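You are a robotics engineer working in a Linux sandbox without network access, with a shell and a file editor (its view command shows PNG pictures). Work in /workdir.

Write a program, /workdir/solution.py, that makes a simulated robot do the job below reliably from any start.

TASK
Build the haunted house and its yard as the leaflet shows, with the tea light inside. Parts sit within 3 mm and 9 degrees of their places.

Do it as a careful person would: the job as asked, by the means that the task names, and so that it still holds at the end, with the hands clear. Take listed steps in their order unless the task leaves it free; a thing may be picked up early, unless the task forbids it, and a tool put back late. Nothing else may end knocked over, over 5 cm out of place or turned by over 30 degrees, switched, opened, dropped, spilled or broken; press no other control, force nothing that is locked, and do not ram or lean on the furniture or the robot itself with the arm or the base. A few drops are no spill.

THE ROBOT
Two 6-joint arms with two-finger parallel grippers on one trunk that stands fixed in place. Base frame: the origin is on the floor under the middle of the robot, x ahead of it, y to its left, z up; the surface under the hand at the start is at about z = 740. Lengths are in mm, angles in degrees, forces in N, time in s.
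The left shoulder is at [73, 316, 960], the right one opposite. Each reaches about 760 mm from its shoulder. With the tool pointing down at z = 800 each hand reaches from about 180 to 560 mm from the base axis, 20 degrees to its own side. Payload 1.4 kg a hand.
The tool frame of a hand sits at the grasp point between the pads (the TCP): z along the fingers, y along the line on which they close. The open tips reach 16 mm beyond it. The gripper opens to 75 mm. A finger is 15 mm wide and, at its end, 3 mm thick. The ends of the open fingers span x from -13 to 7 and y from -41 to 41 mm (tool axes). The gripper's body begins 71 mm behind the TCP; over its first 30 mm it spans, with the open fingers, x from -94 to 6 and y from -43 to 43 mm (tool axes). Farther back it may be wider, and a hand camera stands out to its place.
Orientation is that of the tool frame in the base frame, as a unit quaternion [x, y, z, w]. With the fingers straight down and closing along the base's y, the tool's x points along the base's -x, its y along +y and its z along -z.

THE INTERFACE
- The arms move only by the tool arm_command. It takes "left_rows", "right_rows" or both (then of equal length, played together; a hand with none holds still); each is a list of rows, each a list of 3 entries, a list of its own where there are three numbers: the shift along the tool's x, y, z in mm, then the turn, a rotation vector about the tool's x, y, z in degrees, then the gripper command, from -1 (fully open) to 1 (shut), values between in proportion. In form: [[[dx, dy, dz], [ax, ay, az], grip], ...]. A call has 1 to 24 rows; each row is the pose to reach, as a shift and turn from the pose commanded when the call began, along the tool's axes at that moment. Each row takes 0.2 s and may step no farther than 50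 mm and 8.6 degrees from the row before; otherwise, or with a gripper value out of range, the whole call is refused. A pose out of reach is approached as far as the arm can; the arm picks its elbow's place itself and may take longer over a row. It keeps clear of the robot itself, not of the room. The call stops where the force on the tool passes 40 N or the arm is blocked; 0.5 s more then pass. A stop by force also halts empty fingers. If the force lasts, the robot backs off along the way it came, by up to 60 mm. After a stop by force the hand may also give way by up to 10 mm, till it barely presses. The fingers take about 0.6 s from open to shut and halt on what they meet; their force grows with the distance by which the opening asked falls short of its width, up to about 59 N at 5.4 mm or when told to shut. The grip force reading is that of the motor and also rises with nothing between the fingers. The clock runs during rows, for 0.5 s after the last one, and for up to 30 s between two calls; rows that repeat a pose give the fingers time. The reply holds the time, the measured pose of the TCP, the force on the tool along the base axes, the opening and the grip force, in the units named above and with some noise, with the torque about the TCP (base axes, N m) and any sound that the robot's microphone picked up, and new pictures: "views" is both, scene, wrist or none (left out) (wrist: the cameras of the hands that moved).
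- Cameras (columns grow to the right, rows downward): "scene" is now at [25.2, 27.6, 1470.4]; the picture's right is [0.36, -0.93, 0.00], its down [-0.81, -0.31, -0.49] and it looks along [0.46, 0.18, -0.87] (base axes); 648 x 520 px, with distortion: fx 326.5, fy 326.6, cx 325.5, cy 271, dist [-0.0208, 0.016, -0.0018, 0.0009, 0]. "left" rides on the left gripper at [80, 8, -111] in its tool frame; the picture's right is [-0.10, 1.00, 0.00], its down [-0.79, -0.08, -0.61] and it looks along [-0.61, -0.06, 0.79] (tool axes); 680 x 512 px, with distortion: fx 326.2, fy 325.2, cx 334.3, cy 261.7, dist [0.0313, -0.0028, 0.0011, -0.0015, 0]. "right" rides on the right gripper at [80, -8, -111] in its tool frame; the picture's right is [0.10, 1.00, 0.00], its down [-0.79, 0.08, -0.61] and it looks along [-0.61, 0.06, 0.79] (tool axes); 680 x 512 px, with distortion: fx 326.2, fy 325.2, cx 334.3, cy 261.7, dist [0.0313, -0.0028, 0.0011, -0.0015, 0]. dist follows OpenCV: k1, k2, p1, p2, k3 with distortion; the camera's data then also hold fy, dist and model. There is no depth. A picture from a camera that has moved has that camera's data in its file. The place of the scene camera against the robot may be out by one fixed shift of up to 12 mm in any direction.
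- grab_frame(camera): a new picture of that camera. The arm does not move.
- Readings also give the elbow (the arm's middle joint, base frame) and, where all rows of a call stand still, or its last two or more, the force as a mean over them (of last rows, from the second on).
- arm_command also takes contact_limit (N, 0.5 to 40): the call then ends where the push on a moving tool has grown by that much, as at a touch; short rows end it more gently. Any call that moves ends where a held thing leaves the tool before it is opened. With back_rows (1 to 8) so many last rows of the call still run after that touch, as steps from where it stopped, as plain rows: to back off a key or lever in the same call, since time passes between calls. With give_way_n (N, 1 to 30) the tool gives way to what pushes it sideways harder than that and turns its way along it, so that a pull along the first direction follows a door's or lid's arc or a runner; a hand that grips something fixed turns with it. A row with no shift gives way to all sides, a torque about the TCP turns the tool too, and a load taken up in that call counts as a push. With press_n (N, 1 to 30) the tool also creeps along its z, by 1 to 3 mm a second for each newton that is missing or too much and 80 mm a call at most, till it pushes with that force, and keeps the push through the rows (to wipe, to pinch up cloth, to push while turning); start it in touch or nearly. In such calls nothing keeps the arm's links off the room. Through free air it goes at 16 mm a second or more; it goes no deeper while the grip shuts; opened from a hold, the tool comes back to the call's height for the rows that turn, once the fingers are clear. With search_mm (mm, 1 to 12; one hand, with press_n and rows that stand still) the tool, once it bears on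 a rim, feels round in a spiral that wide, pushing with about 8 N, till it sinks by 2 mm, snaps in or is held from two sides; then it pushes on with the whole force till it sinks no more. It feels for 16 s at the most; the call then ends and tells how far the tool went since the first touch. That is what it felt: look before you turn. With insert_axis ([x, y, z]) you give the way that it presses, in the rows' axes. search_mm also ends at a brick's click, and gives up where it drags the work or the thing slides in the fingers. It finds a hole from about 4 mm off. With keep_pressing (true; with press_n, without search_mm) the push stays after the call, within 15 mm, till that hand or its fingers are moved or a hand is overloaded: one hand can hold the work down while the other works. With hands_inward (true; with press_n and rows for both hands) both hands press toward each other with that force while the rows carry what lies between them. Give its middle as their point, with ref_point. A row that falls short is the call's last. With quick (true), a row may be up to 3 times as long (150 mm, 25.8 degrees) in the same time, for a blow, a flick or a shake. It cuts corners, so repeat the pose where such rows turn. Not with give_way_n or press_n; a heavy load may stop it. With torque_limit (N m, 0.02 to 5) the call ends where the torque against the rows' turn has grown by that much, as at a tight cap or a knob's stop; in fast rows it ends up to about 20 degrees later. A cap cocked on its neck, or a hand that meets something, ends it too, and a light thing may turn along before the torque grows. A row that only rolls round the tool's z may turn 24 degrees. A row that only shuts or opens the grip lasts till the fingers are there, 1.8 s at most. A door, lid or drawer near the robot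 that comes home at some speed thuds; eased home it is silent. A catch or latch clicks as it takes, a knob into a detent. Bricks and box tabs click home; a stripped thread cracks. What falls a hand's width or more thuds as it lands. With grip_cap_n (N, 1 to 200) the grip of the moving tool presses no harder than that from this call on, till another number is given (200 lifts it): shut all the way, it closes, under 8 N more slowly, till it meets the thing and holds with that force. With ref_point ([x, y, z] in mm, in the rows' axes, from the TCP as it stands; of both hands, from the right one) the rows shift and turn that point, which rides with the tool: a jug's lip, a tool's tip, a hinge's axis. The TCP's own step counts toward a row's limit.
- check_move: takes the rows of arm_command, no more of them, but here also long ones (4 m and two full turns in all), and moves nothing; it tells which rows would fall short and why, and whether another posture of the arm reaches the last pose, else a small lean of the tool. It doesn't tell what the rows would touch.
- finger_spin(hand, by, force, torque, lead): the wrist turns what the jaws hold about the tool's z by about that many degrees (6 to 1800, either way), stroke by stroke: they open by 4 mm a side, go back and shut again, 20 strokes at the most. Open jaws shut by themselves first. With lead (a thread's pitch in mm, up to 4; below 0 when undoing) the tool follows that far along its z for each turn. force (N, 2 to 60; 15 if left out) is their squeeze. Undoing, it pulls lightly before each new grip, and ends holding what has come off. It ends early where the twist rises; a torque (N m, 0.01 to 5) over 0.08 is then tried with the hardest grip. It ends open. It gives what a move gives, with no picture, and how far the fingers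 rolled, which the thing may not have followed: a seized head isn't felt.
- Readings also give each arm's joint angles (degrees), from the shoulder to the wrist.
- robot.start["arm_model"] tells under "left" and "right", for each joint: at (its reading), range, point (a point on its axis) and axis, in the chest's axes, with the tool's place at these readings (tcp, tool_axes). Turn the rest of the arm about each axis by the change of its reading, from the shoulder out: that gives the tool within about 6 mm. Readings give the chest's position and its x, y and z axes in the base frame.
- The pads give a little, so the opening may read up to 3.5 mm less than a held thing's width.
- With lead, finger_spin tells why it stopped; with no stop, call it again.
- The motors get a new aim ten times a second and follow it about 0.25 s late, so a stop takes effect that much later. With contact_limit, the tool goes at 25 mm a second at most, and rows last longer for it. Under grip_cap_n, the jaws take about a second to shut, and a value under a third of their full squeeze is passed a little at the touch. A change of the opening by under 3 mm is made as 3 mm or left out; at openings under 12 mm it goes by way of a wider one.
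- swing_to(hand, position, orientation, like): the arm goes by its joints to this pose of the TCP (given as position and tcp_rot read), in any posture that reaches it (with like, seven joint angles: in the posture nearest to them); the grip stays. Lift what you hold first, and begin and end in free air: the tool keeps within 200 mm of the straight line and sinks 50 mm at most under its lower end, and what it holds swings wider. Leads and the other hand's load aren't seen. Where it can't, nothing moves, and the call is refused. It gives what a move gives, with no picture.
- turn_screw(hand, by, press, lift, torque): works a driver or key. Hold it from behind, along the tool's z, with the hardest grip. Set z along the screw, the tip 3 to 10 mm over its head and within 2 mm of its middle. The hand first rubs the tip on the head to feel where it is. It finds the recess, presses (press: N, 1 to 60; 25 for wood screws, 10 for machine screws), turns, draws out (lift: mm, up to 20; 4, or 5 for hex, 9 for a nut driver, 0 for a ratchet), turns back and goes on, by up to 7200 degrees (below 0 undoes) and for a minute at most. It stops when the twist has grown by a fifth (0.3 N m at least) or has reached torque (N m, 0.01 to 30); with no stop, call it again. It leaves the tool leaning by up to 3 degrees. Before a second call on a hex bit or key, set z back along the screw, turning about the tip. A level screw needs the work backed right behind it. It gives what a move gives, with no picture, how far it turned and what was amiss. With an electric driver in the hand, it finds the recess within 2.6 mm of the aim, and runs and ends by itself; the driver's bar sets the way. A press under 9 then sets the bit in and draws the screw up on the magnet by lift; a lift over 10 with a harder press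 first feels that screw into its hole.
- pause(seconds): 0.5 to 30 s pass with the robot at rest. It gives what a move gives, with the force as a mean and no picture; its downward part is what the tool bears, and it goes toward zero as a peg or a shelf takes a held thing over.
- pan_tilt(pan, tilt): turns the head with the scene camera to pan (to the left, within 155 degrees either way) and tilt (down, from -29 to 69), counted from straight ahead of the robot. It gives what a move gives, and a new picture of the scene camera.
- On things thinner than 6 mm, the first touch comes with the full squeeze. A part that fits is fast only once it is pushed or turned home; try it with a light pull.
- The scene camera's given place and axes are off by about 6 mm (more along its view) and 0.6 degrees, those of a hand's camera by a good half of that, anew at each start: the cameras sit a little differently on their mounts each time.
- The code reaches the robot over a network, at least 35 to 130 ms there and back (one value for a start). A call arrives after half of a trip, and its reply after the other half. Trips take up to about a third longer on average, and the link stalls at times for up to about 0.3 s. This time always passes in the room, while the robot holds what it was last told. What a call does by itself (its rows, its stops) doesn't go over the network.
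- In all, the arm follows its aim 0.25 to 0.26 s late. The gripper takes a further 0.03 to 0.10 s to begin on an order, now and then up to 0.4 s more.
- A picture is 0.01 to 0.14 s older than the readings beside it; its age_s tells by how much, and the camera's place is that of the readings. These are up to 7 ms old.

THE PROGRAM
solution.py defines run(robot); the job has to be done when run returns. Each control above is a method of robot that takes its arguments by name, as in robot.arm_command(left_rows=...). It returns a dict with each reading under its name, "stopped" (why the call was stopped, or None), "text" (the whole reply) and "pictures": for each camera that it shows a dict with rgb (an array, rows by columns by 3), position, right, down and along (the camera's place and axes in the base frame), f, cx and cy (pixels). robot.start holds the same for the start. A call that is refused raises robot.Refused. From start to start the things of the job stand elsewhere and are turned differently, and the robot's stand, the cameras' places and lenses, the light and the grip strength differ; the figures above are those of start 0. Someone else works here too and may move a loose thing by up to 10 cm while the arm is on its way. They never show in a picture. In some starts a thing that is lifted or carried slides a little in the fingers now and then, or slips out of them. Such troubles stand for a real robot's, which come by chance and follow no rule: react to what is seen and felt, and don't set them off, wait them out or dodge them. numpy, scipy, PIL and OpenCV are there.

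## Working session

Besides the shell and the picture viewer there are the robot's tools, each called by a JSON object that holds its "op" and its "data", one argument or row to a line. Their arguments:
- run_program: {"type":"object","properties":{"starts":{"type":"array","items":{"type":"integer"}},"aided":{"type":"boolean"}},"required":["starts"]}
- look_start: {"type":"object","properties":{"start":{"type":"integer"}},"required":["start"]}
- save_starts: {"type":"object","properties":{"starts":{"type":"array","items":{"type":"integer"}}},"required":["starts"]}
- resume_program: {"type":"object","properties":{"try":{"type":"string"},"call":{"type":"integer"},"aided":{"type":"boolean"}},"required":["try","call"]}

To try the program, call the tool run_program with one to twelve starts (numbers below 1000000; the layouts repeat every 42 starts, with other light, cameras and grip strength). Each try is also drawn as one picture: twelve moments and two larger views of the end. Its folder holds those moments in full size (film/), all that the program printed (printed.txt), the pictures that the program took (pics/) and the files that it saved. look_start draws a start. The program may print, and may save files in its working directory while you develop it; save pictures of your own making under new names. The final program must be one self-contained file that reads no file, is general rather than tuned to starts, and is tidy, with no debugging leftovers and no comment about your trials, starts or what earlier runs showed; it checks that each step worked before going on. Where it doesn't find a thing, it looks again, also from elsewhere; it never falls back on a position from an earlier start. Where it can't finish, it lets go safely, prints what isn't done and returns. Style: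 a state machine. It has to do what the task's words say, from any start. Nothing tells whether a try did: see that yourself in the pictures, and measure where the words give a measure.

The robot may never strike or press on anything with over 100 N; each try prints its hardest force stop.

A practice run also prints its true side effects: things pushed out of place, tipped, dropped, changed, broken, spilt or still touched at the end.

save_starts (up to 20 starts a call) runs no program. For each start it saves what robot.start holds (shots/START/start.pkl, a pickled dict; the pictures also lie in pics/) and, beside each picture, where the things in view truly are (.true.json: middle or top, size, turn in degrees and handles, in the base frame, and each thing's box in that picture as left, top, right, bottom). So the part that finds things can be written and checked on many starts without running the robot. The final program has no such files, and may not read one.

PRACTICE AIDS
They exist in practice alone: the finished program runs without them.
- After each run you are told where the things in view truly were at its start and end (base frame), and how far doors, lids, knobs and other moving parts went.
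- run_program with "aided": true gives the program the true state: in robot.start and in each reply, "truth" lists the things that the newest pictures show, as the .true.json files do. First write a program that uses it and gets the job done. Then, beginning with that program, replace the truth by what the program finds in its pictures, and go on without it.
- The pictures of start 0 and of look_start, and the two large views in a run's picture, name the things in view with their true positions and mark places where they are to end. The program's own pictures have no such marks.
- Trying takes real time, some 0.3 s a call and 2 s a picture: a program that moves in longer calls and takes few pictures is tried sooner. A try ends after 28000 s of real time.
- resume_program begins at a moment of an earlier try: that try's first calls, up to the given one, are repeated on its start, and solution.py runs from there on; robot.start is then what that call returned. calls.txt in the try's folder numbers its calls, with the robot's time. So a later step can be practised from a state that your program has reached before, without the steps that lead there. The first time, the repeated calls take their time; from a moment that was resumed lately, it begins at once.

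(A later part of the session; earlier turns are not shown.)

View /workdir/runs/041_start549/film.png

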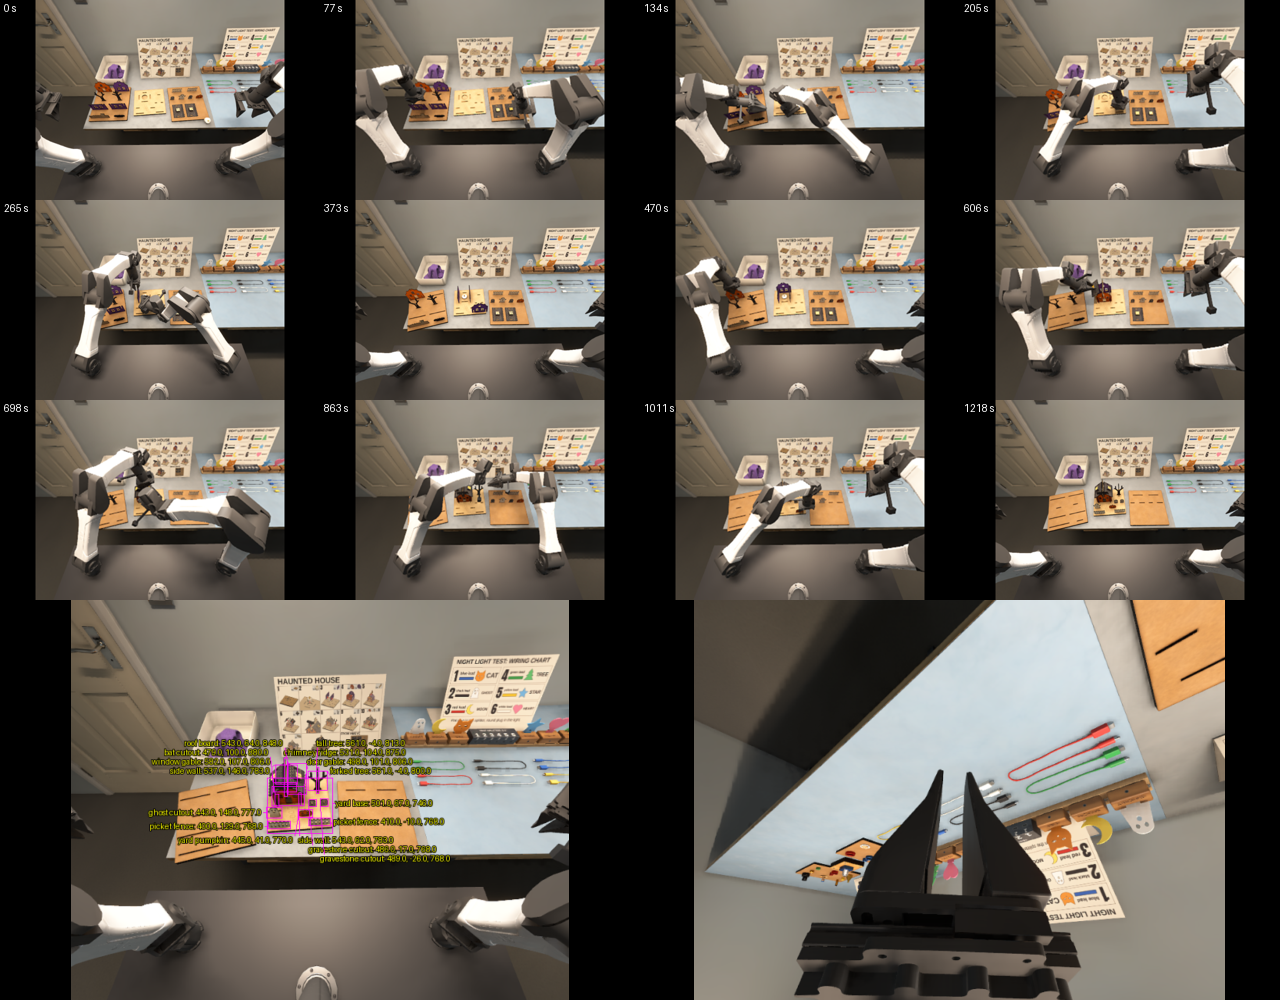

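```bash
cd /workdir/dev; awk '$1>=335 && $1<=420' ../runs/041_start549/log.txt | cut -c1-150 | grep -v "  at " | head -120
```

```text
 335.7 #177     l travel<go rows 20 lag [1.7 -1.4 -1.9] w 3.1 F [-0.9 0.6 2.0] 
 335.7 #177 FIT window gable cpu 94
 340.0 #178     r travel<post_watcher rows 15 lag [-3.5 4.7 -1.8] w 13.0 F [0.5 -0.5 2.0] 
 340.0 #179         (r base: sh 0.93 am 335 su 1 d [0.8 0.5 -0.5 -0.1 -0.0 -0.1])
 340.0 #179       r base: ok sh 0.93 am 335 su 1 d [0.8 0.5 -0.5 -0.1 -0.0 -0.1]
 340.0 #179         (r window gable: sh 0.80 am 201 su 2 d [1.4 0.0 -1.0 0.0 0.1 -0.3])
 340.0 #179       r window gable: ok sh 0.80 am 201 su 2 d [1.4 0.0 -1.0 0.0 0.1 -0.3]
 340.0 #180         (l base: sh 0.81 am 191 su 5 d [-1.7 -0.1 0.3 0.1 0.1 0.2])
 340.0 #180       l base: ok sh 0.81 am 191 su 5 d [-1.7 -0.1 0.3 0.1 0.1 0.2]
 340.0 #180         (l window gable: sh 0.83 am 209 su 0 d [-0.1 -0.0 -0.0 -0.0 0.0 -0.1])
 340.0 #180       l window gable: ok sh 0.83 am 209 su 0 d [-0.1 -0.0 -0.0 -0.0 0.0 -0.1]
 341.6 #181     l slide<hover rows 2 lag [0.9 -1.5 -1.7] w 3.1 F [-0.4 -0.3 1.3] state [-2.7 -1.0 9.2 15.6 0.2 -0.1] edge [-2.7 1.0 1.0]
 342.5 #182     l slide<settle rows 2 lag [1.7 -1.6 -0.3] w 3.1 F [-2.6 2.6 0.2] state [-3.2 0.2 9.6 15.6 0.5 -0.2] edge [-3.2 -0.3 1.3]
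 343.5 #183     l slide<settle rows 2 lag [2.5 -2.9 5.2] w 3.1 F [-1.0 0.8 -1.5] state [-1.1 1.6 11.0 15.9 0.2 0.0] edge [-1.1 -1.7 2.8]
 344.9 #184     l slide<land rows 4 lag [-1.2 0.0 -6.6] w 3.1 F [0.1 0.6 2.4] state [-1.1 1.8 8.1 16.0 0.1 0.0] edge [-1.1 -1.9 -0.2]
 344.9 #186         (r base: sh 0.89 am 308 su 0 d [-0.3 -0.2 0.2 0.0 0.0 -0.0])
 344.9 #186       r base: ok sh 0.89 am 308 su 0 d [-0.3 -0.2 0.2 0.0 0.0 -0.0]
 344.9 #186         (l base: sh 0.87 am 228 su 1 d [0.3 -0.3 -0.6 -0.2 -0.2 -0.1])
 344.9 #186       l base: ok sh 0.87 am 228 su 1 d [0.3 -0.3 -0.6 -0.2 -0.2 -0.1]
 344.9 #186         (r window gable: sh 0.78 am 186 su 0 d [-0.3 0.1 0.1 0.1 0.2 0.3])
 344.9 #186       r window gable: ok sh 0.78 am 186 su 0 d [-0.3 0.1 0.1 0.1 0.2 0.3]
 344.9 #186         (l window gable: sh 0.82 am 207 su 2 d [0.1 -0.1 0.1 -0.1 -0.1 -0.3])
 344.9 #186       l window gable: ok sh 0.82 am 207 su 2 d [0.1 -0.1 0.1 -0.1 -0.1 -0.3]
 344.9 #186   GLANCE land window gable aim [0.0 -2.0] read [-0.8 -2.1 -0.3] seen [-1.1 -2.4 0.1] state [-1.1 2.3 8.3 16.2 0.3 0.2]
 348.2 #187     l follow<hook rows 10 lag [-13.2 6.8 -14.1] w 3.1 F [-2.2 1.2 5.1] state [-1.5 -0.8 6.2 15.8 0.1 -0.1] edge [-1.5 0.7 -2.0]
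 348.2 #189         (r base: sh 0.89 am 290 su 0 d [0.0 0.0 0.1 0.0 0.0 0.0])
 348.2 #189       r base: ok sh 0.89 am 290 su 0 d [0.0 0.0 0.1 0.0 0.0 0.0]
 348.2 #189         (l base: sh 0.89 am 246 su 2 d [-0.9 -0.9 -1.4 -0.3 0.2 0.2])
 348.2 #189       l base: ok sh 0.89 am 246 su 2 d [-0.9 -0.9 -1.4 -0.3 0.2 0.2]
 348.2 #189         (r window gable: sh 0.73 am 168 su 1 d [-0.7 -0.0 -0.2 0.2 0.3 0.2])
 348.2 #189         (r window gable: sh 0.74 am 169 su 0 d [-1.0 0.2 -0.6 0.2 0.3 0.3])
 348.2 #189       r window gable: ok sh 0.73 am 168 su 1 d [-0.7 -0.0 -0.2 0.2 0.3 0.2]
 348.2 #189         (l window gable: sh 0.77 am 196 su 2 d [0.3 0.0 0.2 -0.1 -0.1 -0.2])
 348.2 #189       l window gable: ok sh 0.77 am 196 su 2 d [0.3 0.0 0.2 -0.1 -0.1 -0.2]
 348.2 #189   GLANCE hook window gable aim [0.0 -2.0] read [-1.6 0.8 -2.1] seen [-1.4 0.1 -1.0] state [-1.4 -0.2 7.2 16.3 0.1 -0.2]
 352.2 #190     l follow<right rows 12 lag [-4.2 4.2 -10.0] w 3.1 F [-3.2 2.0 2.3] state [-0.2 -0.8 0.8 0.6 0.6 -0.2] edge [-0.2 0.8 -7.0]
 352.2 #192         (r base: sh 0.88 am 257 su 0 d [0.1 -0.1 0.0 0.0 0.0 0.0])
 352.2 #192       r base: ok sh 0.88 am 257 su 0 d [0.1 -0.1 0.0 0.0 0.0 0.0]
 352.2 #192         (l base: sh 0.88 am 265 su 1 d [0.1 -0.5 -1.0 -0.2 -0.1 0.4])
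 352.2 #192       l base: ok sh 0.88 am 265 su 1 d [0.1 -0.5 -1.0 -0.2 -0.1 0.4]
 352.2 #192         (r window gable: sh 0.85 am 214 su 1 d [0.6 -0.3 -0.1 -0.1 -0.4 0.2])
 352.2 #192       r window gable: ok sh 0.85 am 214 su 1 d [0.6 -0.3 -0.1 -0.1 -0.4 0.2]
 352.2 #192         (l window gable: sh 0.82 am 187 su 2 d [-0.3 0.2 -0.0 0.2 0.1 -0.2])
 352.2 #192       l window gable: ok sh 0.82 am 187 su 2 d [-0.3 0.2 -0.0 0.2 0.1 -0.2]
 352.2 #192   GLANCE press_home window gable aim [0.0 -2.0] read [-0.3 0.7 -7.0] seen [-0.7 0.8 -6.6] state [-0.6 -0.8 1.2 0.8 0.4 -0.5]
 352.2 #192   INSERT window gable left slot manner -1 OK 12s
 352.2 #192 RELEASE window gable cpu 97
 354.1 #193     l relax<let_go rows 2 lag [-0.3 -0.1 -0.7] w 3.1 F [7.3 -5.0 -0.6] 
 355.2 #194     l jaws<let_go rows 2 lag [0.2 0.2 -0.3] w 13.0 F [1.3 -0.9 0.7] 
 358.3 #195     l slide<withdraw rows 11 lag [2.2 -0.4 4.8] w 13.0 F [-7.3 4.2 -2.6] 
 358.3 #195 CHECK window gable cpu 97
 358.3 #196         (r base: sh 0.86 am 334 su 0 d [0.0 0.1 0.0 0.0 0.0 -0.0])
 358.3 #196       r base: ok sh 0.86 am 334 su 0 d [0.0 0.1 0.0 0.0 0.0 -0.0]
 358.3 #196         (r window gable: sh 0.81 am 294 su 1 d [-0.1 -1.1 1.1 -0.2 -0.1 -0.4])
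 358.3 #196       r window gable: ok sh 0.81 am 294 su 1 d [-0.1 -1.1 1.1 -0.2 -0.1 -0.4]
 358.3 #196     offset window gable [1.4 0.5]
 358.3 #196         (r window gable: sh 0.83 am 299 su 4 d [-0.6 -0.3 0.3 -0.1 -0.1 -0.1])
 358.3 #196       r window gable: ok sh 0.83 am 299 su 4 d [-0.6 -0.3 0.3 -0.1 -0.1 -0.1]
 358.3 #196 EXAMINE window gable cpu 97
 358.3 #197         (s left roof board: sh 0.95 am 11 su 0 d [0.6 -0.6 -0.0 -0.0 0.0 0.2])
 358.3 #197         (s right roof board: sh 0.87 am 38 su 0 d [0.6 -0.2 -0.2 0.0 0.0 -0.2])
 358.3 #197     strayed [] of ['left roof board', 'right roof board']
 358.3 #197 PLAN window gable cpu 98
 358.3 #197   hop window gable left grasp 0 cost 2.4 to place
 358.3 #197 PICK window gable cpu 98
 363.4 #198     l travel<go rows 14 lag [-0.6 0.6 -1.8] w 21.1 F [0.0 -0.3 0.7] 
 363.4 #199         (l fingers: sh 0.37 am 34 su 0 d [0.0 0.0 0.0 0.0 0.0 -0.0])
 363.4 #199       l fingers: NO sh 0.37 am 34 su 0 d [0.0 0.0 0.0 0.0 0.0 -0.0]
 363.4 #199 PRINT pick: the base is not where it was
 363.4 #199 RECOVER window gable cpu 99
 363.4 #199 SURVEY window gable cpu 99
 368.1 #200     l travel<park rows 20 lag [-2.6 0.3 1.8] w 21.1 F [1.4 -0.6 0.1] 
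 371.8 #201     r travel<park rows 15 lag [-1.3 -1.4 3.1] w 13.0 F [0.8 0.4 -1.3] 
 371.8 #202         (s left rack: sh 0.88 am 395 su 0 d [0.1 0.3 0.1 -0.0 0.0 -0.0])
 371.8 #202       s left rack: ok sh 0.88 am 395 su 0 d [0.1 0.3 0.1 -0.0 0.0 -0.0]
 371.8 #202         (s right rack: sh 0.79 am 268 su 1 d [0.3 -0.5 0.9 -0.0 -0.1 -0.0])
 371.8 #202       s right rack: ok sh 0.79 am 268 su 1 d [0.3 -0.5 0.9 -0.0 -0.1 -0.0]
 371.8 #202         (s base: sh 0.79 am 301 su 1 d [4.9 -4.9 -0.1 0.0 0.0 1.8])
 371.8 #202         (s base: sh 0.25 am 93 su 1 d [-0.9 -6.9 0.0 0.0 0.0 2.1])
 371.8 #202         (s base: sh 0.30 am 118 su 15 d [-30.6 4.1 0.0 -0.0 -0.0 2.3])
 371.8 #202         (s base: sh 0.27 am 91 su 2 d [0.7 11.2 -0.0 -0.0 -0.0 2.1])
 371.8 #202         (s base: sh 0.26 am 90 su 2 d [-7.0 -2.1 -0.0 0.0 -0.0 3.9])
 371.8 #202         (s base: sh 0.23 am 90 su 9 d [-17.9 -14.7 -0.0 0.0 -0.0 4.4])
 371.8 #202         (s base: sh 0.31 am 118 su 8 d [9.6 15.7 -0.0 0.0 0.0 -6.2])
 371.8 #202         (s base: sh 0.30 am 119 su 4 d [-2.5 -4.8 0.0 -0.0 -0.0 -7.2])
 371.8 #202       s base: ok sh 0.79 am 301 su 1 d [4.9 -4.9 -0.1 0.0 0.0 1.8]
 371.8 #202 CALIBRATE window gable cpu 100
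 371.8 #202 EXAMINE window gable cpu 100
 371.8 #203         (s left roof board: sh 0.90 am 63 su 0 d [0.2 -0.4 -0.2 0.0 0.0 0.0])
 371.8 #203         (s right roof board: sh 0.89 am 63 su 0 d [0.2 -0.1 -0.2 0.0 0.0 -0.0])
 371.8 #203     strayed [] of ['left roof board', 'right roof board']
 371.8 #203 ARRANGE window gable cpu 100
 371.8 #203 PLAN window gable cpu 103
 371.8 #203   hop window gable left grasp 2 cost 3.5 to place
 371.8 #203 PICK window gable cpu 104
 381.6 #204     l travel<go rows 20 lag [0.4 -0.4 -2.2] w 21.1 F [-0.8 0.2 -0.1] 
 381.6 #205         (l fingers: sh 0.65 am 60 su 0 d [0.0 -0.0 -0.0 -0.0 -0.0 -0.0])
 381.6 #205       l fingers: ok sh 0.65 am 60 su 0 d [0.0 -0.0 -0.0 -0.0 -0.0 -0.0]
 381.6 #205 PRINT pick: the base is not where it was
 381.6 #205 RECOVER window gable cpu 104
 381.6 #205 SURVEY window gable cpu 104
 386.4 #206     l travel<park rows 20 lag [-2.2 1.4 3.2] w 21.1 F [-1.3 -2.0 -2.2] 
 386.4 #207         (s left rack: sh 0.88 am 394 su 0 d [0.1 0.1 0.0 -0.0 0.0 -0.0])
 386.4 #207       s left rack: ok sh 0.88 am 394 su 0 d [0.1 0.1 0.0 -0.0 0.0 -0.0]
 386.4 #207         (s right rack: sh 0.80 am 268 su 0 d [0.1 -0.2 0.3 -0.0 -0.0 -0.0])
 386.4 #207       s right rack: ok sh 0.80 am 268 su 0 d [0.1 -0.2 0.3 -0.0 -0.0 -0.0]
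 386.4 #207         (s base: sh 0.79 am 302 su 1 d [4.3 -4.6 -0.1 0.0 0.0 1.8])
 386.4 #207         (s base: sh 0.25 am 92 su 1 d [-0.6 -6.4 -0.0 0.0 0.0 2.2])
 386.4 #207         (s base: sh 0.31 am 122 su 15 d [-30.7 3.8 0.0 0.0 -0.0 2.3])
 386.4 #207         (s base: sh 0.27 am 92 su 2 d [0.4 10.6 -0.0 -0.0 -0.0 2.0])
 386.4 #207         (s base: sh 0.31 am 120 su 2 d [4.7 11.3 -0.0 -0.0 -0.0 -1.7])
 386.4 #207         (s base: sh 0.27 am 98 su 5 d [16.4 1.6 -0.0 0.0 0.0 -2.2])
 386.4 #207         (s base: sh 0.32 am 123 su 6 d [-14.3 -11.7 -0.1 -0.0 -0.0 -2.2])
 386.4 #207         (s base: sh 0.22 am 81 su 5 d [-16.5 -1.6 0.0 0.0 -0.0 -2.3])
 386.4 #207       s base: ok sh 0.79 am 302 su 1 d [4.3 -4.6 -0.1 0.0 0.0 1.8]
 386.4 #207 CALIBRATE window gable cpu 105
 386.4 #207 EXAMINE window gable cpu 105
 386.4 #208         (s left roof board: sh 0.90 am 63 su 0 d [0.0 -0.4 -0.2 0.0 0.0 -0.0])
 386.4 #208         (s right roof board: sh 0.89 am 63 su 0 d [0.1 -0.1 -0.2 -0.0 0.0 0.0])
 386.4 #208     strayed [] of ['left roof board', 'right roof board']
```

```bash
cd /workdir/dev; awk '$1>=400 && $1<=440' ../runs/041_start549/log.txt | cut -c1-150 | grep -v "  at \|(" | head -30; echo ----550; grep "GLANCE.*ghost\|INSERT ghost\|hop ghost\|PRINT\|drawn ghost" ../runs/041_start550/log.txt | cut -c1-170; echo ---558; awk '$1>=690 && $1<=725' ../runs/041_start558/log.txt | cut -c1-150 | grep -v "  at \|(" | head -40; echo ---564;  awk '$1>=315 && $1<=345' ../runs/041_start564/log.txt | cut -c1-150 | grep -v "  at " | head -40
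```

```text
 400.4 #212     l slide<take_hold rows 10 lag [1.5 -1.6 -1.3] w 21.1 F [-2.1 0.8 1.4] 
 400.4 #213       l fingers: ok sh 0.64 am 58 su 0 d [0.0 -0.0 -0.0 -0.0 -0.0 0.0]
 400.4 #213       l base: ok sh 0.99 am 151 su 1 d [-0.0 -0.4 -0.5 -0.1 0.0 -0.0]
 400.4 #213       l window gable: ok sh 0.80 am 318 su 0 d [-0.2 -0.0 0.0 -0.0 -0.0 0.0]
 401.7 #214     l slide<settle rows 2 lag [-0.4 -0.8 -0.4] w 21.1 F [2.9 -1.3 -1.5] 
 402.7 #215     l slide<settle rows 2 lag [-1.4 -1.3 3.0] w 21.1 F [1.5 -0.4 0.0] 
 403.8 #216     l jaws<take_hold rows 2 lag [-0.6 -0.7 3.1] w 3.1 F [0.3 -0.6 0.2] 
 405.4 #217     l slide<rise rows 5 lag [2.3 -1.9 5.2] w 3.1 F [-1.3 -0.5 -2.6] 
 405.4 #217     drawn window gable True
 405.4 #217 CARRY window gable cpu 110
 408.6 #218     l travel<go rows 12 lag [-0.2 -0.6 -2.2] w 3.1 F [-11.8 0.3 -2.2] 
 408.6 #218 FIT window gable cpu 110
 417.9 #220     r travel<post_watcher rows 30 lag [0.6 4.1 -3.2] w 13.0 F [-1.3 -2.8 0.4] 
 417.9 #221       r base: ok sh 0.91 am 649 su 6 d [0.2 -2.5 0.2 0.0 -0.2 -0.3]
 417.9 #221       r left wall: ok sh 0.99 am 137 su 0 d [-0.0 -0.0 0.0 0.1 -0.0 0.1]
 417.9 #221       r right wall: ok sh 0.92 am 331 su 0 d [0.1 0.1 -0.1 -0.0 -0.0 -0.1]
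 417.9 #221       r window gable: ok sh 0.75 am 272 su 3 d [-1.0 -1.2 0.9 -0.2 -0.1 -0.2]
 417.9 #222       l base: ok sh 0.73 am 335 su 7 d [0.3 0.5 -0.9 -0.0 0.1 0.1]
 417.9 #222       l left wall: NO sh 0.43 am 30 su 1 d [0.2 -0.3 -0.1 0.0 -0.0 -0.0]
 417.9 #222       l right wall: ok sh 0.77 am 214 su 1 d [0.1 -0.2 -0.3 -0.0 -0.0 -0.0]
 417.9 #222       l window gable: ok sh 0.84 am 234 su 1 d [-0.1 0.0 -0.0 0.1 0.0 0.1]
 420.1 #223     l slide<hover rows 2 lag [-0.9 -1.2 -2.8] w 3.1 F [4.9 1.1 0.3] state [-1.5 0.7 74.6 -0.1 0.3 -0.0]
 421.1 #224     l slide<settle rows 2 lag [0.1 0.2 3.5] w 3.1 F [13.4 1.1 0.5] state [-0.7 0.5 73.5 0.1 0.1 -0.0]
 422.3 #225     l slide<lower rows 3 lag [-1.2 -0.8 -2.7] w 3.1 F [1.1 0.5 0.0] state [-1.0 0.2 62.6 -0.1 0.2 0.3]
 423.5 #226     l slide<lower rows 3 lag [-1.3 -0.4 -2.6] w 3.1 F [-2.8 1.3 1.0] state [-0.1 0.7 51.5 0.2 0.2 -0.0]
 424.6 #227     l slide<lower rows 3 lag [-2.3 -0.2 -3.0] w 3.1 F [2.9 -0.3 0.8] state [-0.8 0.9 40.8 -0.3 0.3 0.1]
 425.8 #228     l slide<lower rows 3 lag [-0.7 -0.4 1.0] w 3.1 F [6.1 0.5 0.5] state [0.1 1.6 33.8 0.3 -0.1 -0.0]
 427.0 #229     l slide<lower rows 3 lag [-3.0 -2.1 -4.8] w 3.1 F [-10.6 -1.1 0.5] state [-0.3 0.7 24.7 -0.2 0.2 0.1]
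 428.2 #230     l slide<lower rows 3 lag [-2.1 0.5 -8.6] w 3.1 F [2.7 1.1 2.7] state [0.7 0.9 19.7 0.0 -0.1 -0.1]
 428.2 #232       r base: ok sh 0.65 am 399 su 5 d [1.1 0.2 -0.1 -0.0 0.1 0.2]
----550
 777.6 #524   hop ghost left grasp 34 cost 1.9 to place
 795.5 #536     drawn ghost True
 809.5 #544   GLANCE land ghost aim [0.0 -2.0] read [-0.5 -0.6 -0.7] seen [0.1 -0.8 -0.7] state [0.1 0.7 7.5 15.7 -0.4 -0.1]
 812.9 #547   GLANCE hook ghost aim [0.0 -2.0] read [-1.7 1.1 -1.3] seen [-0.2 0.2 -0.9] state [-0.2 -0.2 7.3 16.3 -0.5 -0.3]
 816.6 #550   GLANCE press_home ghost aim [0.0 -2.0] read [0.9 1.0 -0.5] seen [-0.4 0.3 -0.1] state [-0.4 -0.3 7.6 -0.1 -0.1 1.0]
 820.5 #553   GLANCE press_home ghost aim [0.0 -2.0] read [1.4 0.6 0.2] seen [0.3 -0.4 0.5] state [0.2 0.4 8.2 -0.3 -0.8 1.4]
 824.4 #556   GLANCE press_home ghost aim [0.0 -2.0] read [1.4 0.8 0.0] seen [0.5 -0.4 0.5] state [0.5 0.4 8.2 -0.3 -0.8 1.0]
 824.4 #556   INSERT ghost left slot manner -1 FAIL 18s
 826.5 #557     drawn ghost True
 832.8 #565   GLANCE land ghost aim [0.0 -2.0] read [0.3 -1.0 -0.8] seen [-1.0 -1.4 -0.3] state [-1.0 1.3 7.9 15.7 -0.1 0.2]
 836.1 #568   GLANCE hook ghost aim [0.0 -2.0] read [0.7 1.8 -1.2] seen [-0.9 0.2 -0.4] state [-0.9 -0.3 7.9 16.3 -0.3 -0.2]
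 839.9 #571   GLANCE press_home ghost aim [0.0 -2.0] read [1.2 1.1 -0.4] seen [-0.4 0.3 0.1] state [-0.4 -0.3 7.8 -0.2 -0.4 0.3]
 843.7 #574   GLANCE press_home ghost aim [0.0 -2.0] read [2.1 0.4 -0.4] seen [-0.2 -0.3 0.5] state [-0.2 0.3 8.2 -0.4 -0.7 1.0]
 847.6 #577   GLANCE press_home ghost aim [0.0 -2.0] read [1.8 -0.6 -0.6] seen [-0.0 -1.4 0.5] state [-0.1 1.4 8.2 -0.1 -0.8 1.0]
 847.6 #577   INSERT ghost left slot manner -1 FAIL 19s
 849.8 #578     drawn ghost True
 862.2 #589   GLANCE land ghost aim [0.0 -2.0] read [-0.5 -0.2 -0.9] seen [-0.2 0.2 -0.9] state [-0.2 -0.2 7.4 15.9 -0.1 -0.4]
 865.5 #592   GLANCE hook ghost aim [0.0 -2.0] read [-0.7 0.9 -1.0] seen [-0.6 0.3 -0.5] state [-0.6 -0.3 7.7 16.6 -0.1 -0.4]
 869.2 #595   GLANCE press_home ghost aim [0.0 -2.0] read [1.0 0.5 -0.5] seen [0.1 0.6 -0.1] state [0.1 -0.6 7.6 -0.1 -0.8 0.3]
 873.1 #598   GLANCE press_home ghost aim [0.0 -2.0] read [1.8 0.1 -0.2] seen [0.6 0.4 -0.3] state [0.5 -0.4 7.4 -0.7 -1.2 1.5]
 877.0 #601   GLANCE press_home ghost aim [0.0 -2.0] read [1.2 -2.3 -0.6] seen [1.0 -2.0 0.2] state [1.0 2.0 7.9 0.1 -1.0 1.2]
 877.0 #601   INSERT ghost left slot manner -1 FAIL 21s
 879.0 #602     drawn ghost True
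 881.0 #603 PRINT fit: the ghost does not go in
 896.9 #613   GLANCE land ghost aim [0.0 -2.0] read [0.7 -2.2 -0.2] seen [-0.2 -3.4 -0.1] state [-0.2 -3.4 8.2 -15.9 -0.3 -0.0]
 900.2 #616   GLANCE hook ghost aim [0.0 -2.0] read [0.2 1.3 -1.3] seen [-0.3 -0.4 -0.9] state [-0.4 -0.4 7.3 -15.5 -0.2 -0.3]
 903.9 #619   GLANCE press_home ghost aim [0.0 -2.0] read [-0.7 1.0 -7.2] seen [0.3 -0.3 -7.5] state [0.3 -0.3 0.2 0.0 -0.7 -0.0]
 903.9 #619   INSERT ghost left slot manner 1 OK 11s
1033.6 #701 PRINT The haunted house and its yard are built.
---558
 690.7 #466     l follow<right rows 12 lag [-1.9 1.0 -5.1] w 3.0 F [-2.7 2.2 2.6] state [0.2 -0.6 -0.6 0.6 -0.1 -0.2] edge [0.2 0.6 -8.3]
 690.7 #468       r base: ok sh 0.69 am 746 su 0 d [-0.2 0.0 -0.0 -0.0 0.0 -0.1]
 690.7 #468       l base: ok sh 0.83 am 426 su 1 d [1.3 -0.5 -0.6 -0.3 -0.2 -0.2]
 690.7 #468       r pumpkin: ok sh 0.98 am 23 su 1 d [0.2 -0.1 -0.5 -0.1 0.0 -0.3]
 690.7 #468       l pumpkin: ok sh 0.96 am 38 su 0 d [0.1 0.1 -0.1 0.3 -0.1 0.1]
 690.7 #468   GLANCE press_home pumpkin aim [0.0 -2.0] read [0.3 0.6 -8.3] seen [-0.5 0.0 -8.7] state [-0.5 -0.0 -0.9 1.1 0.1 -0.2]
 690.7 #468   INSERT pumpkin left slot manner -1 OK 9s
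 690.7 #468 RELEASE pumpkin cpu 116
 692.7 #469     l relax<let_go rows 2 lag [0.1 0.4 -0.5] w 3.0 F [0.2 0.8 0.6] 
 693.8 #470     l jaws<let_go rows 2 lag [0.0 0.1 -0.5] w 13.1 F [1.2 -0.9 -1.0] 
 696.2 #471     l slide<withdraw rows 8 lag [2.5 -2.1 3.7] w 13.1 F [1.3 0.1 -0.6] 
 696.2 #471 CHECK pumpkin cpu 116
 696.2 #472       r base: ok sh 0.70 am 770 su 0 d [-0.1 0.1 -0.0 -0.0 0.0 -0.0]
 696.2 #472       r pumpkin: ok sh 0.89 am 53 su 0 d [0.2 -0.3 -1.0 -0.1 -0.9 -0.1]
 696.2 #472     offset pumpkin [1.0 0.9]
 696.2 #472       r pumpkin: ok sh 0.92 am 55 su 1 d [0.2 -0.1 -0.2 -0.1 0.0 0.0]
 696.2 #472 EXAMINE ghost cpu 117
 696.2 #472 PLAN ghost cpu 117
 696.2 #472   hop ghost left grasp 32 cost 4.1 to place
 696.2 #472 PICK ghost cpu 117
 701.2 #473     r travel<park rows 17 lag [-1.0 -1.0 2.4] w 13.1 F [0.8 0.2 -0.4] 
 705.8 #474     r travel<park rows 8 lag [-1.2 1.5 2.6] w 13.1 F [0.7 0.7 -0.6] 
 705.8 #474 PRINT pick: no free way for the left arm
 705.8 #474 RECOVER ghost cpu 124
 716.9 #476     l travel<park rows 26 lag [0.7 -1.3 0.9] w 21.1 F [2.0 -0.1 -0.1] 
 716.9 #476 CALIBRATE ghost cpu 125
 716.9 #476 EXAMINE ghost cpu 125
 716.9 #476 PLAN ghost cpu 125
 716.9 #476   hop ghost left grasp 64 cost 4.1 to place
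 716.9 #476 PICK ghost cpu 125
 722.3 #477     r travel<park rows 8 lag [2.0 -0.1 -1.3] w 13.1 F [1.0 -0.4 0.7] 
---564
 317.9 #161     l follow<right rows 12 lag [-3.1 -0.3 -8.0] w 3.0 F [-5.4 5.3 2.4] state [1.2 1.3 0.4 -0.2 -0.6 -0.1] edge [1.2 1.3 -7.4]
 317.9 #163         (r base: sh 0.86 am 558 su 1 d [-0.3 -0.5 -0.1 -0.0 0.0 -0.1])
 317.9 #163       r base: ok sh 0.86 am 558 su 1 d [-0.3 -0.5 -0.1 -0.0 0.0 -0.1]
 317.9 #163         (l base: sh 0.86 am 841 su 1 d [-0.9 2.0 -0.3 0.3 0.2 0.1])
 317.9 #163       l base: ok sh 0.86 am 841 su 1 d [-0.9 2.0 -0.3 0.3 0.2 0.1]
 317.9 #163         (r right wall: sh 0.86 am 143 su 1 d [-0.0 -0.1 -0.2 0.1 0.1 -0.4])
 317.9 #163       r right wall: ok sh 0.86 am 143 su 1 d [-0.0 -0.1 -0.2 0.1 0.1 -0.4]
 317.9 #163         (l right wall: sh 0.95 am 151 su 2 d [-0.0 -0.2 -0.1 -0.3 -0.0 0.3])
 317.9 #163       l right wall: ok sh 0.95 am 151 su 2 d [-0.0 -0.2 -0.1 -0.3 -0.0 0.3]
 317.9 #163   GLANCE press_home right wall aim [0.0 -2.0] read [1.7 1.1 -7.2] seen [-0.2 -0.2 -7.4] state [-0.3 -0.2 0.3 -0.5 -0.3 -0.3]
 317.9 #163   INSERT right wall left slot manner 1 OK 13s
 317.9 #163 RELEASE right wall cpu 114
 319.6 #164     l relax<let_go rows 2 lag [0.2 0.5 -1.7] w 3.0 F [-3.5 2.6 -0.5] 
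 320.8 #165     l jaws<let_go rows 2 lag [0.1 0.8 -1.2] w 12.9 F [0.7 -0.5 -0.1] 
 323.3 #166     l slide<withdraw rows 8 lag [1.0 -2.7 4.4] w 12.9 F [-2.1 1.6 -1.9] 
 323.3 #166 CHECK right wall cpu 114
 323.3 #167         (r base: sh 0.86 am 556 su 1 d [0.3 -0.2 -0.0 -0.0 0.0 0.0])
 323.3 #167       r base: ok sh 0.86 am 556 su 1 d [0.3 -0.2 -0.0 -0.0 0.0 0.0]
 323.3 #167         (r right wall: sh 0.78 am 156 su 1 d [0.8 -0.8 -0.4 -0.1 0.3 -0.3])
 323.3 #167       r right wall: ok sh 0.78 am 156 su 1 d [0.8 -0.8 -0.4 -0.1 0.3 -0.3]
 323.3 #167     offset right wall [1.3 0.5]
 323.3 #167         (r right wall: sh 0.78 am 157 su 2 d [0.2 -0.1 -0.1 -0.1 0.1 -0.4])
 323.3 #167       r right wall: ok sh 0.78 am 157 su 2 d [0.2 -0.1 -0.1 -0.1 0.1 -0.4]
 323.3 #167 EXAMINE window gable cpu 114
 323.3 #168         (s left roof board: sh 0.98 am 18 su 0 d [-0.4 -0.9 -0.1 0.0 -0.0 -0.1])
 323.3 #168     strayed [] of ['left roof board', 'right roof board']
 323.3 #168 PLAN window gable cpu 114
 323.3 #168   hop window gable left grasp 40 cost 2.2 to place
 323.3 #168 PICK window gable cpu 115
 327.6 #169     l travel<go rows 11 lag [-6.9 2.5 3.4] w 21.1 F [-9.9 -0.2 -3.5] 
 327.6 #170         (l fingers: sh 0.51 am 46 su 0 d [0.0 -0.0 -0.0 -0.0 0.0 -0.0])
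 327.6 #170       l fingers: ok sh 0.51 am 46 su 0 d [0.0 -0.0 -0.0 -0.0 0.0 -0.0]
 327.6 #170         (l left rack: sh 0.08 am 32 su 1 d [0.5 -0.3 0.3 -0.1 -0.1 0.0])
 327.6 #170         (l left rack: sh 0.46 am 177 su 5 d [8.9 7.6 -0.1 0.4 -0.1 -1.4])
 327.6 #170       l left rack: NO sh 0.08 am 32 su 1 d [0.5 -0.3 0.3 -0.1 -0.1 0.0]
 327.6 #170 PRINT pick: the left rack is not where it was
 327.6 #170 RECOVER window gable cpu 115
 327.6 #170 SURVEY window gable cpu 115
 332.9 #171     l travel<park rows 20 lag [-1.8 -0.0 1.0] w 21.1 F [1.3 0.1 2.1] 
 336.3 #172     r travel<park rows 14 lag [-0.7 -2.3 0.1] w 12.9 F [0.0 1.7 -2.5] 
```

```bash
cd /workdir/dev; cat src/45_eyes.py; cat src/65_finding.py
```

```text
class Eyes:
    def __init__(self, robot, belief, rng):
        self.robot, self.belief, self.rng = robot, belief, rng
        self.lenses = {camera: Lens(data) for camera, data in robot.start["pictures"].items()}

    def take(self, camera):
        return Picture(camera, self.robot.grab_frame(camera=camera)["pictures"][camera])

    def match(self, picture, edges, relation, least_share, floor=None):
        """Fit edges to a picture; None if they are not in view."""
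        T, H, prior = self.belief.predict(relation)
        if len(edges) < 12 or edges.in_picture(picture, T)[2].sum() < 8:
            return None
        fit = fine_fit(picture, edges, T, prior, coarse_fit(picture, edges, T, prior, self.rng))
        fit.found, fit.lesson = fit.share > least_share and fit.surprise < 60, (relation, H, prior)
        if floor is not None:
            gained = inv(fit.covariance) - inv(prior)
            fit.covariance = inv(inv(prior) + gained @ inv(np.eye(6) + np.diag(np.square(floor)) @ gained))
        return fit

    def accept(self, fit):
        if fit:
            self.belief.learn(*fit.lesson, fit.pose, fit.covariance)
        return fit

    def fingers(self, picture):
        hand = picture.camera
        return self.accept(self.match(picture, finger_edges(self.belief.arms[hand].opening),
                                      lambda x: inv(self.belief.mount(hand, x)), 0.5))

    def thing(self, picture, name, without=None, least_share=0.5):
        """Fit a thing, with the pieces that stand in it, where it is believed to be."""
        belief, room = self.belief, Room(self.belief)
        view = belief.camera(picture)
        names = [name] + [child for child in belief.children(name) if child != without]
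        edges = Edges.join([room.edges_seen(part, view, picture.camera, picture).moved(
            inv(room.poses[name]) @ room.poses[part]) for part in names])
        fit = self.match(picture, edges, lambda x: inv(belief.camera(picture, x)) @ belief.pose(name, x),
                         least_share, [0.4] * 3 + [0.15] * 3 if len(names) > 1 else None)
        if fit and name in LOOSE:
            fit.found = all(gap(view @ fit.pose, room.poses[other])[0] > 30 for other in LOOSE if other != name)
        return fit

    def find(self, picture, name, moves=None, frame=np.eye(4), without=None):
        """Learn where a thing is. If it fits poorly, it is also sought as far round as it may have moved."""
        fit = self.thing(picture, name, without)
        if fit is not None and moves is not None and (fit.share < 0.75 or fit.surprise > 25):
            before = self.belief.P.copy()
            self.belief.loosen(name, moves, frame)
            wider = self.thing(picture, name, without)
            leap = wider and self.belief.things[name].parent in SIDE and gap(fit.pose, wider.pose)[0] > 14
            sure = wider and (name in BOARDS or wider.share > (0.82 if leap else 0.68) and wider.amount > 25)
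            if sure and wider.share > fit.share + (0.1 if fit.surprise < 25 else -0.03):
                return self.accept(wider)
            self.belief.P = before
        return self.accept(fit)

    def find_standing(self, picture, name):
        """Learn where a plate is in its slot, in which it may have tipped to either side."""
        belief, fit = self.belief, self.thing(picture, name)
        if fit is not None and fit.share < 0.75:
            best, bar = (belief.x.copy(), belief.P.copy()), fit.share + 0.1
            for lean, doubt, play in ((0, 2.5, 0.4), (0, 0.8, 0.9), (2.3, 0.8, 0.9), (-2.3, 0.8, 0.9)):
                belief.restart(name, [0.7, play, 0.2, doubt, 0.3, play])
                belief.x[belief.blocks[name][3]] = lean
                other = self.thing(picture, name)
                if other and other.share > bar and other.surprise < 30:
                    fit, best, bar = other, (belief.x.copy(), belief.P.copy()), other.share
            belief.x, belief.P = best
        return self.accept(fit)

    def likely_poses(self, picture, name, area, level, yaws, count, apart):
        """The upright poses within an area that fit a picture best, judged coarsely."""
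        belief = self.belief
        view, middle = belief.camera(picture), np.mean(area, 0)
        parts = [(name, np.eye(4))] + [(child, belief.local(child)) for child in belief.children(name)]
        blur = 8 if kind_of(name) in ("base", "rack") else 4
        step = 0.65 * blur * norm(view[:3, 3] - (*middle, level)) / picture.focal[0]
        spots = np.array([shift(x, y, level) for x in np.arange(area[0][0], area[1][0], step)
                          for y in np.arange(area[0][1], area[1][1], step)])
        poses, scores = [], []
        for yaw in yaws:
            eye = inv(flat(*middle, level, yaw)) @ view
            edges = Edges.join([facing_edges(SHAPES[kind_of(part)], (inv(local) @ eye)[:3, 3]).moved(local)
                                for part, local in parts])
            poses.append(spots @ turn(2, yaw))
            scores.append(edge_scores(picture, edges, inv(view) @ poses[-1], blur, 20 * blur))
        poses, scores, best = np.concatenate(poses), np.concatenate(scores), []
        for _ in range(count):
            best.append(poses[scores.argmax()])
            scores[norm(poses[:, :2, 3] - best[-1][:2, 3]) < apart] = -9
        return best

    def choose(self, picture, name, poses, spread, least_share=0.5, trust=lambda pose: 1.0):
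        """Put a thing at the one of several poses where it fits the picture best; gives that fit."""
        belief, rated = self.belief, []
        before = belief.things[name].parent, belief.local(name), spread
        for pose in poses:
            belief.put(name, None, pose, spread)
            fit = self.thing(picture, name, least_share=least_share)
            if fit:
                rated.append((fit.share**2 * min(fit.amount, 30) * trust(belief.camera(picture) @ fit.pose), fit, pose))
        if not rated:
            belief.put(name, *before)
            return None
        _, fit, pose = max(rated, key=lambda entry: entry[0])
        belief.put(name, None, pose, np.multiply(spread, (10, 10, 1, 1, 1, 5)))
        fit.lesson = (fit.lesson[0], *belief.predict(fit.lesson[0])[1:])
        return self.accept(fit)

    def viewpoints(self, hand, target, distances, count=5000, elevations=(12, 90)):
        """Reachable tool poses from which the hand's camera has a point in its clear field."""
        rng, mount = self.rng, camera_mount(hand)
        rise = np.degrees(np.arcsin(rng.uniform(*np.sin(np.radians(elevations)), count)))
        views = (shift(*target) @ turn(2, rng.uniform(0, 360, count)) @ turn(0, 90 + rise)
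                 @ twist(np.outer(-rng.uniform(*distances, count), np.eye(6)[2]))
                 @ turn(2, rng.uniform(0, 360, count)) @ turn(0, -rng.uniform(8, 20, count)))
        tools = views @ inv(mount)
        postures = self.belief.postures(hand, tools)
        good = slack(postures) > 7
        return tools[good], views[good], postures[good]

    def best_views(self, hand, target, names, distances, elevations=(12, 90), facing=None, alone=False):
        """Free tool poses that show the named things, the most telling first."""
        room = Room(self.belief)
        tools, views, postures = self.viewpoints(hand, target, distances, elevations=elevations)
        effort = norm((postures - room.postures[hand]) * (1, 1, 1, 0.5, 0.5, 0.3)) / 100
        aslant = 0 if facing is None else 1 - abs(unit(views[:, :3, 3] - target) @ facing)
        order = np.argsort(0.5 * effort + 2 * aslant + self.rng.uniform(0, 1, len(tools)))
        free = []
        for batch in np.array_split(order[:600], 12):
            if len(free) < 24 and len(batch):
                free += list(batch[room.clearance(hand, tools[batch], alone=alone, rough=True) > 20])
        rated = []
        for i in free[:24]:
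            room.suppose(hand, tools[i])
            gain = sum(self.gain(room, name, views[i], hand) for name in names)
            rated.append((gain - effort[i], i))
        return [tools[i] for _, i in sorted(rated, reverse=True)]

    def gain(self, room, name, view, camera):
        """How much a picture would tell about where a thing is."""
        lens, T = self.lenses[camera], inv(view) @ room.poses[name]
        edges = room.edges_seen(name, view, camera, lens)
        if len(edges) < 12:
            return -5.0
        _, normals, weights = edges.in_picture(lens, T)
        J = np.einsum("ni,nia->na", normals, pixel_jacobian(lens, edges, T))
        J *= np.maximum(self.belief.spread(name), [0.3] * 3 + [0.1] * 3)
        return np.linalg.slogdet(np.eye(6) + (J.T * weights) @ J / (0.35 + weights.sum() / 300))[1] / 2
# --------------------------------------------------------------------------
# Finding the things
# --------------------------------------------------------------------------

TABLE = np.array([(200, -560), (700, 600)])
NOWHERE = shift(z=-500)
IN_SLOT = [0.5, 0.2, 0.2, 0.5, 0.2, 0.2]
LOOSE_IN_PLACE = np.array([1.5, 1.5, 2.5, 3, 2.5, 2])
BOARD_MOVES, LOOSE_MOVES = [8, 8, 0, 0, 0, 4], [6, 6, 2, 3, 3, 7]


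@dataclass
class Search:
    """How a thing is sought in a picture from afar."""
    side: tuple  # the range of y where it is sought first
    yaws: range
    candidates: int
    spread: list
    alike: tuple = (np.eye(4),)  # poses in which it looks much the same


RACK_YAWS, ROOF_ALIKE = range(-114, -65, 6), (np.eye(4), flat(9, 0, 0, 180))
SEARCHES = {
    "base": Search((-200, 300), range(0, 360, 8), 2, [8, 8, 0.1, 0.05, 0.05, 4], tuple(turn(2, [0, 90, 180, 270]))),
    "left rack": Search((100, 560), RACK_YAWS, 3, [8, 8, 0.1, 0.05, 0.05, 4]),
    "right rack": Search((-480, 0), RACK_YAWS, 3, [8, 8, 0.1, 0.05, 0.05, 4]),
    "left roof board": Search((-480, 100), range(0, 180, 12), 4, [5, 5, 3, 4, 4, 7], ROOF_ALIKE),
    "right roof board": Search((-480, 100), range(0, 180, 12), 4, [5, 5, 3, 4, 4, 7], ROOF_ALIKE),
    "tea light": Search((-520, 100), range(1), 6, [4, 4, 5, 6, 6, 0]),
}


class Missing(Trouble):
    """A thing is not where it was."""

    def __init__(self, name):
        super().__init__(f"the {name} is not where it was")
        self.name = name


class Finder:
    def __init__(self, robot, belief, arms, eyes):
        self.robot, self.belief, self.arms, self.eyes = robot, belief, arms, eyes
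        for name in SEARCHES:
            belief.put(name, None, NOWHERE, [0] * 6)
        for name, spot in STOCK.items():
            belief.put(name, spot.board, spot.place, IN_SLOT)
        belief.keep_out = [(np.eye(4), np.array([(200, -900, 0), (1200, 900, 885.0)]))]
        self.behind, self.front = None, None
        self.misses = {name: [] for name in SEARCHES}  # where close looks have lately failed to show a thing

    def search(self, picture, name, widely):
        """Seek a thing in one picture: near where it last was, or else on its side of the table."""
        def trust(pose):
            return 0.65 ** sum(norm(miss - pose[:2, 3]) < 35 for miss in misses)

        search, last, misses = SEARCHES[name], self.belief.pose(name), self.misses[name]
        area, yaws = np.c_[TABLE[:, 0], search.side], search.yaws
        if widely or len(misses) % 3 == 2:
            area, yaws = TABLE, range(0, 360, yaws.step) if len(yaws) > 1 else yaws
        elif last[2, 3] > 0:
            area = last[:2, 3] + [[-130], [130]]
            yaws = heading(last) + np.arange(-42, 43, 6) if name in RACKS else yaws
        if name in LOOSE:  # not among the drawings on the leaflet, which stands behind the boards
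            farthest = max(TABLE[:, 0].mean(), *(self.belief.pose(board)[0, 3] for board in BOARDS))
            area = np.minimum(area, (farthest + 125, np.inf))
        poses = self.eyes.likely_poses(picture, name, area, TOP - 4 * (name == "tea light"), yaws,
                                       search.candidates + len(misses), 40)
        others = np.array([self.belief.pose(other)[:3, 3] for other in LOOSE if other != name])
        poses = [pose @ alike for pose in poses for alike in search.alike
                 if name in BOARDS or norm(others - pose[:3, 3]).min() > 45]
        return self.eyes.choose(picture, name, poses, search.spread, trust=trust)

    def overviews(self):
        """Pictures of the whole table: from the head with the arms out of its way, then from elsewhere."""
        self.arms.park_both()
        yield self.eyes.take("scene")
        for pan in (0, -25, 25):
            yield Picture("scene", self.robot.pan_tilt(pan=pan, tilt=58)["pictures"]["scene"])
        for hand in SIDE:
            self.arms.park(hand, np.array([15, 0, 80, 80, 90, 0.0]))
            yield self.eyes.take(hand)
            self.arms.park(hand)

    def survey(self, names):
        """Find things from afar; gives those that were not found."""
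        for attempt, picture in enumerate(self.overviews()):
            for name in (name for name in BOARDS if name not in names):
                self.eyes.find(picture, name, BOARD_MOVES)
            names = [name for name in names if not self.search(picture, name, attempt > 0)]
            if not names:
                break
        if not set(names) & set(BOARDS):
            self.fence_in()
        return names

    def fence_in(self):
        """Keep the arms high wherever other things may stand: behind the boards and beside the kit."""
        corners = {name: footprint(name, self.belief.pose(name)) for name in SEARCHES if self.belief.pose(name)[2, 3] > 0}
        if self.behind is None:
            x = np.mean([self.belief.pose(rack)[0, 3] for rack in RACKS])
            self.front = min(corners[rack][:, 0].min() for rack in RACKS)
            foot = max(x + 185, corners["base"][:, 0].max() + 35)
            self.behind = [(self.belief.pose("left rack"), np.array([(-200, 170, -50), (170, 500, 115.0)])),
                           (shift(foot, 0, TABLE_Z) @ turn(1, 25), np.array([(0, -1200, 0), (600, 1200, 330.0)]))]
        across = np.concatenate(list(corners.values()))[:, 1]
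        self.belief.keep_out = self.behind + [(np.eye(4), np.array([(200, low, 0), (1200, high, 860.0)])) for low, high in (
            (across.max() + 120, 1200), (-1200, across.min() - 120))]

    def view(self, hand, views):
        """Take a picture from the first of some tool poses that the hand can get to."""
        for tool in views[:5]:
            try:
                self.arms.go(hand, tool)
                return self.eyes.take(hand)
            except NoRoute:
                continue
        return None

    def boards_in(self, picture, without=None):
        return {name: self.eyes.find(picture, name, BOARD_MOVES, without=without) for name in BOARDS}

    def calibrate(self, hand, wanted=4):
        """Learn an arm's errors from pictures of its fingers and of the base in unlike postures."""
        used, good = [self.belief.arms[hand].joints], 0
        for _ in range(wanted + 3):
            tools, _, postures = self.eyes.viewpoints(hand, self.belief.pose("base")[:3, 3], (250, 340), elevations=(42, 90))
            unlike = np.min([norm((postures - q) * (0.5, 1, 1, 1, 1, 0.5)) for q in used], 0)
            tools = tools[np.argsort(abs(unlike - 60) + norm(postures - used[-1]) / 8)[:100]]
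            picture = self.view(hand, tools[Room(self.belief).clearance(hand, tools, alone=True, rough=True) > 27])
            if picture is None:
                continue
            used.append(self.belief.arms[hand].joints)
            if good < 2:
                self.eyes.fingers(picture)
            good += bool(self.boards_in(picture)["base"])
            if good == wanted:
                return
        raise Missing("base")

    def strayed(self, names):
        """Those of some loose things that the head's camera should see where they were, and does not."""
        picture, before = self.eyes.take("scene"), self.belief.P.copy()
        for name in names:
            self.belief.loosen(name, [2, 2, 1, 0, 0, 2])
        fits = {name: self.eyes.thing(picture, name) for name in names}
        self.belief.P = before
        return {name for name, fit in fits.items() if fit is not None and fit.share < 0.45}

    def close_views(self, name, count, distances=(170, 250), elevations=(45, 90)):
        """Pictures of a thing from nearby, by the nearer hand first."""
        middle = apply(self.belief.pose(name), SKINS[kind_of(name)]).mean(0)
        for hand in sorted(SIDE, key=lambda hand: -SIDE[hand] * middle[1]):
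            for _ in range(count):
                picture = self.view(hand, self.eyes.best_views(hand, middle, [name], distances, elevations, alone=True))
                if picture is not None:
                    yield picture

    def examine(self, name):
        """A close look at a loose thing, which may lie either way round, and aslant on a board's edge."""
        search, last = SEARCHES[name], self.belief.pose(name)
        level = [flat(*last[:2, 3], TOP + 0.5, heading(last)) @ alike for alike in search.alike]
        aslant = [pose @ shift(z=10) @ turn(2, way) @ turn(0, 20) @ turn(2, -way) @ shift(z=-10)
                  for pose in level for way in range(0, 360, 60)]
        lower = [shift(z=-BOARD) @ pose for pose in level]
        for picture in self.close_views(name, 2):
            self.boards_in(picture)
            spread = np.multiply(search.spread, (1, 1, 1.5, 1.2, 1.2, 1))
            fit = (self.eyes.choose(picture, name, level, spread, 0.75)
                   or self.eyes.choose(picture, name, level + lower + aslant, spread, 0.6))
            if fit:
                pose = self.belief.pose(name)
                support = min((TABLE_Z, TOP), key=lambda z: abs(z - pose[2, 3]))
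                if tilt_of(pose) < 6 and abs(pose[2, 3] - support) < 5:
                    self.belief.put(name, None, flat(*pose[:2, 3], support, heading(pose)), np.multiply(spread, 0.3))
                    self.eyes.find(picture, name)
                self.misses[name].clear()
                return
        self.misses[name].append(last[:2, 3])
        raise Missing(name)

    def offset(self, picture, name):
        """How far a piece is seen from the place it was put in, as distance and angle; None if the picture cannot tell."""
        belief = self.belief
        if not self.eyes.find(picture, belief.things[name].parent, BOARD_MOVES, without=name):
            return None
        before = belief.x.copy(), belief.P.copy()
        belief.loosen(name, LOOSE_IN_PLACE * (1, 1, 1, 1, 1, name != "tea light"))
        fit = self.eyes.find(picture, name)
        middle = shift(*SKINS[kind_of(name)].mean(0))
        offset, doubt = gap(belief.things[name].nominal @ middle, belief.local(name) @ middle), belief.spread(name)[2]
        belief.x, belief.P = before
        if fit:
            return offset if doubt < 1.4 else None
        return None if fit is None or fit.share > 0.35 else (math.inf, math.inf)

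    def sits(self, picture, name):
        """Whether a piece is seen in the place it was put in; None if the picture cannot tell."""
        offset = self.offset(picture, name)
        return offset and bool(offset[0] < 2.9 and offset[1] < 6)

    def confirm(self, name, cameras=()):
        """Whether a piece sits where it was put; None if no picture can tell.

        It is looked at from where the hands are and, if need be, from elsewhere.
        """
        against = 0
        for picture in itertools.chain(map(self.eyes.take, cameras), self.close_views(name, 2, (170, 300), (20, 70))):
            sits = self.sits(picture, name)
            if sits:
                self.eyes.find(picture, name)
                return True
            against += sits is not None
            if against > 2:
                break
        return False if against else None

    def displaced(self, names):
        """Those of the pieces on the base that are seen to be out of their places."""
        verdicts = {name: set() for name in names}
        for picture in self.close_views("base", 1, (230, 320), (30, 60)):
            for name in (name for name in names if True not in verdicts[name]):
                verdicts[name].add(self.sits(picture, name))
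        return [name for name in names if verdicts[name] - {None} == {False} and self.confirm(name) is False]
```

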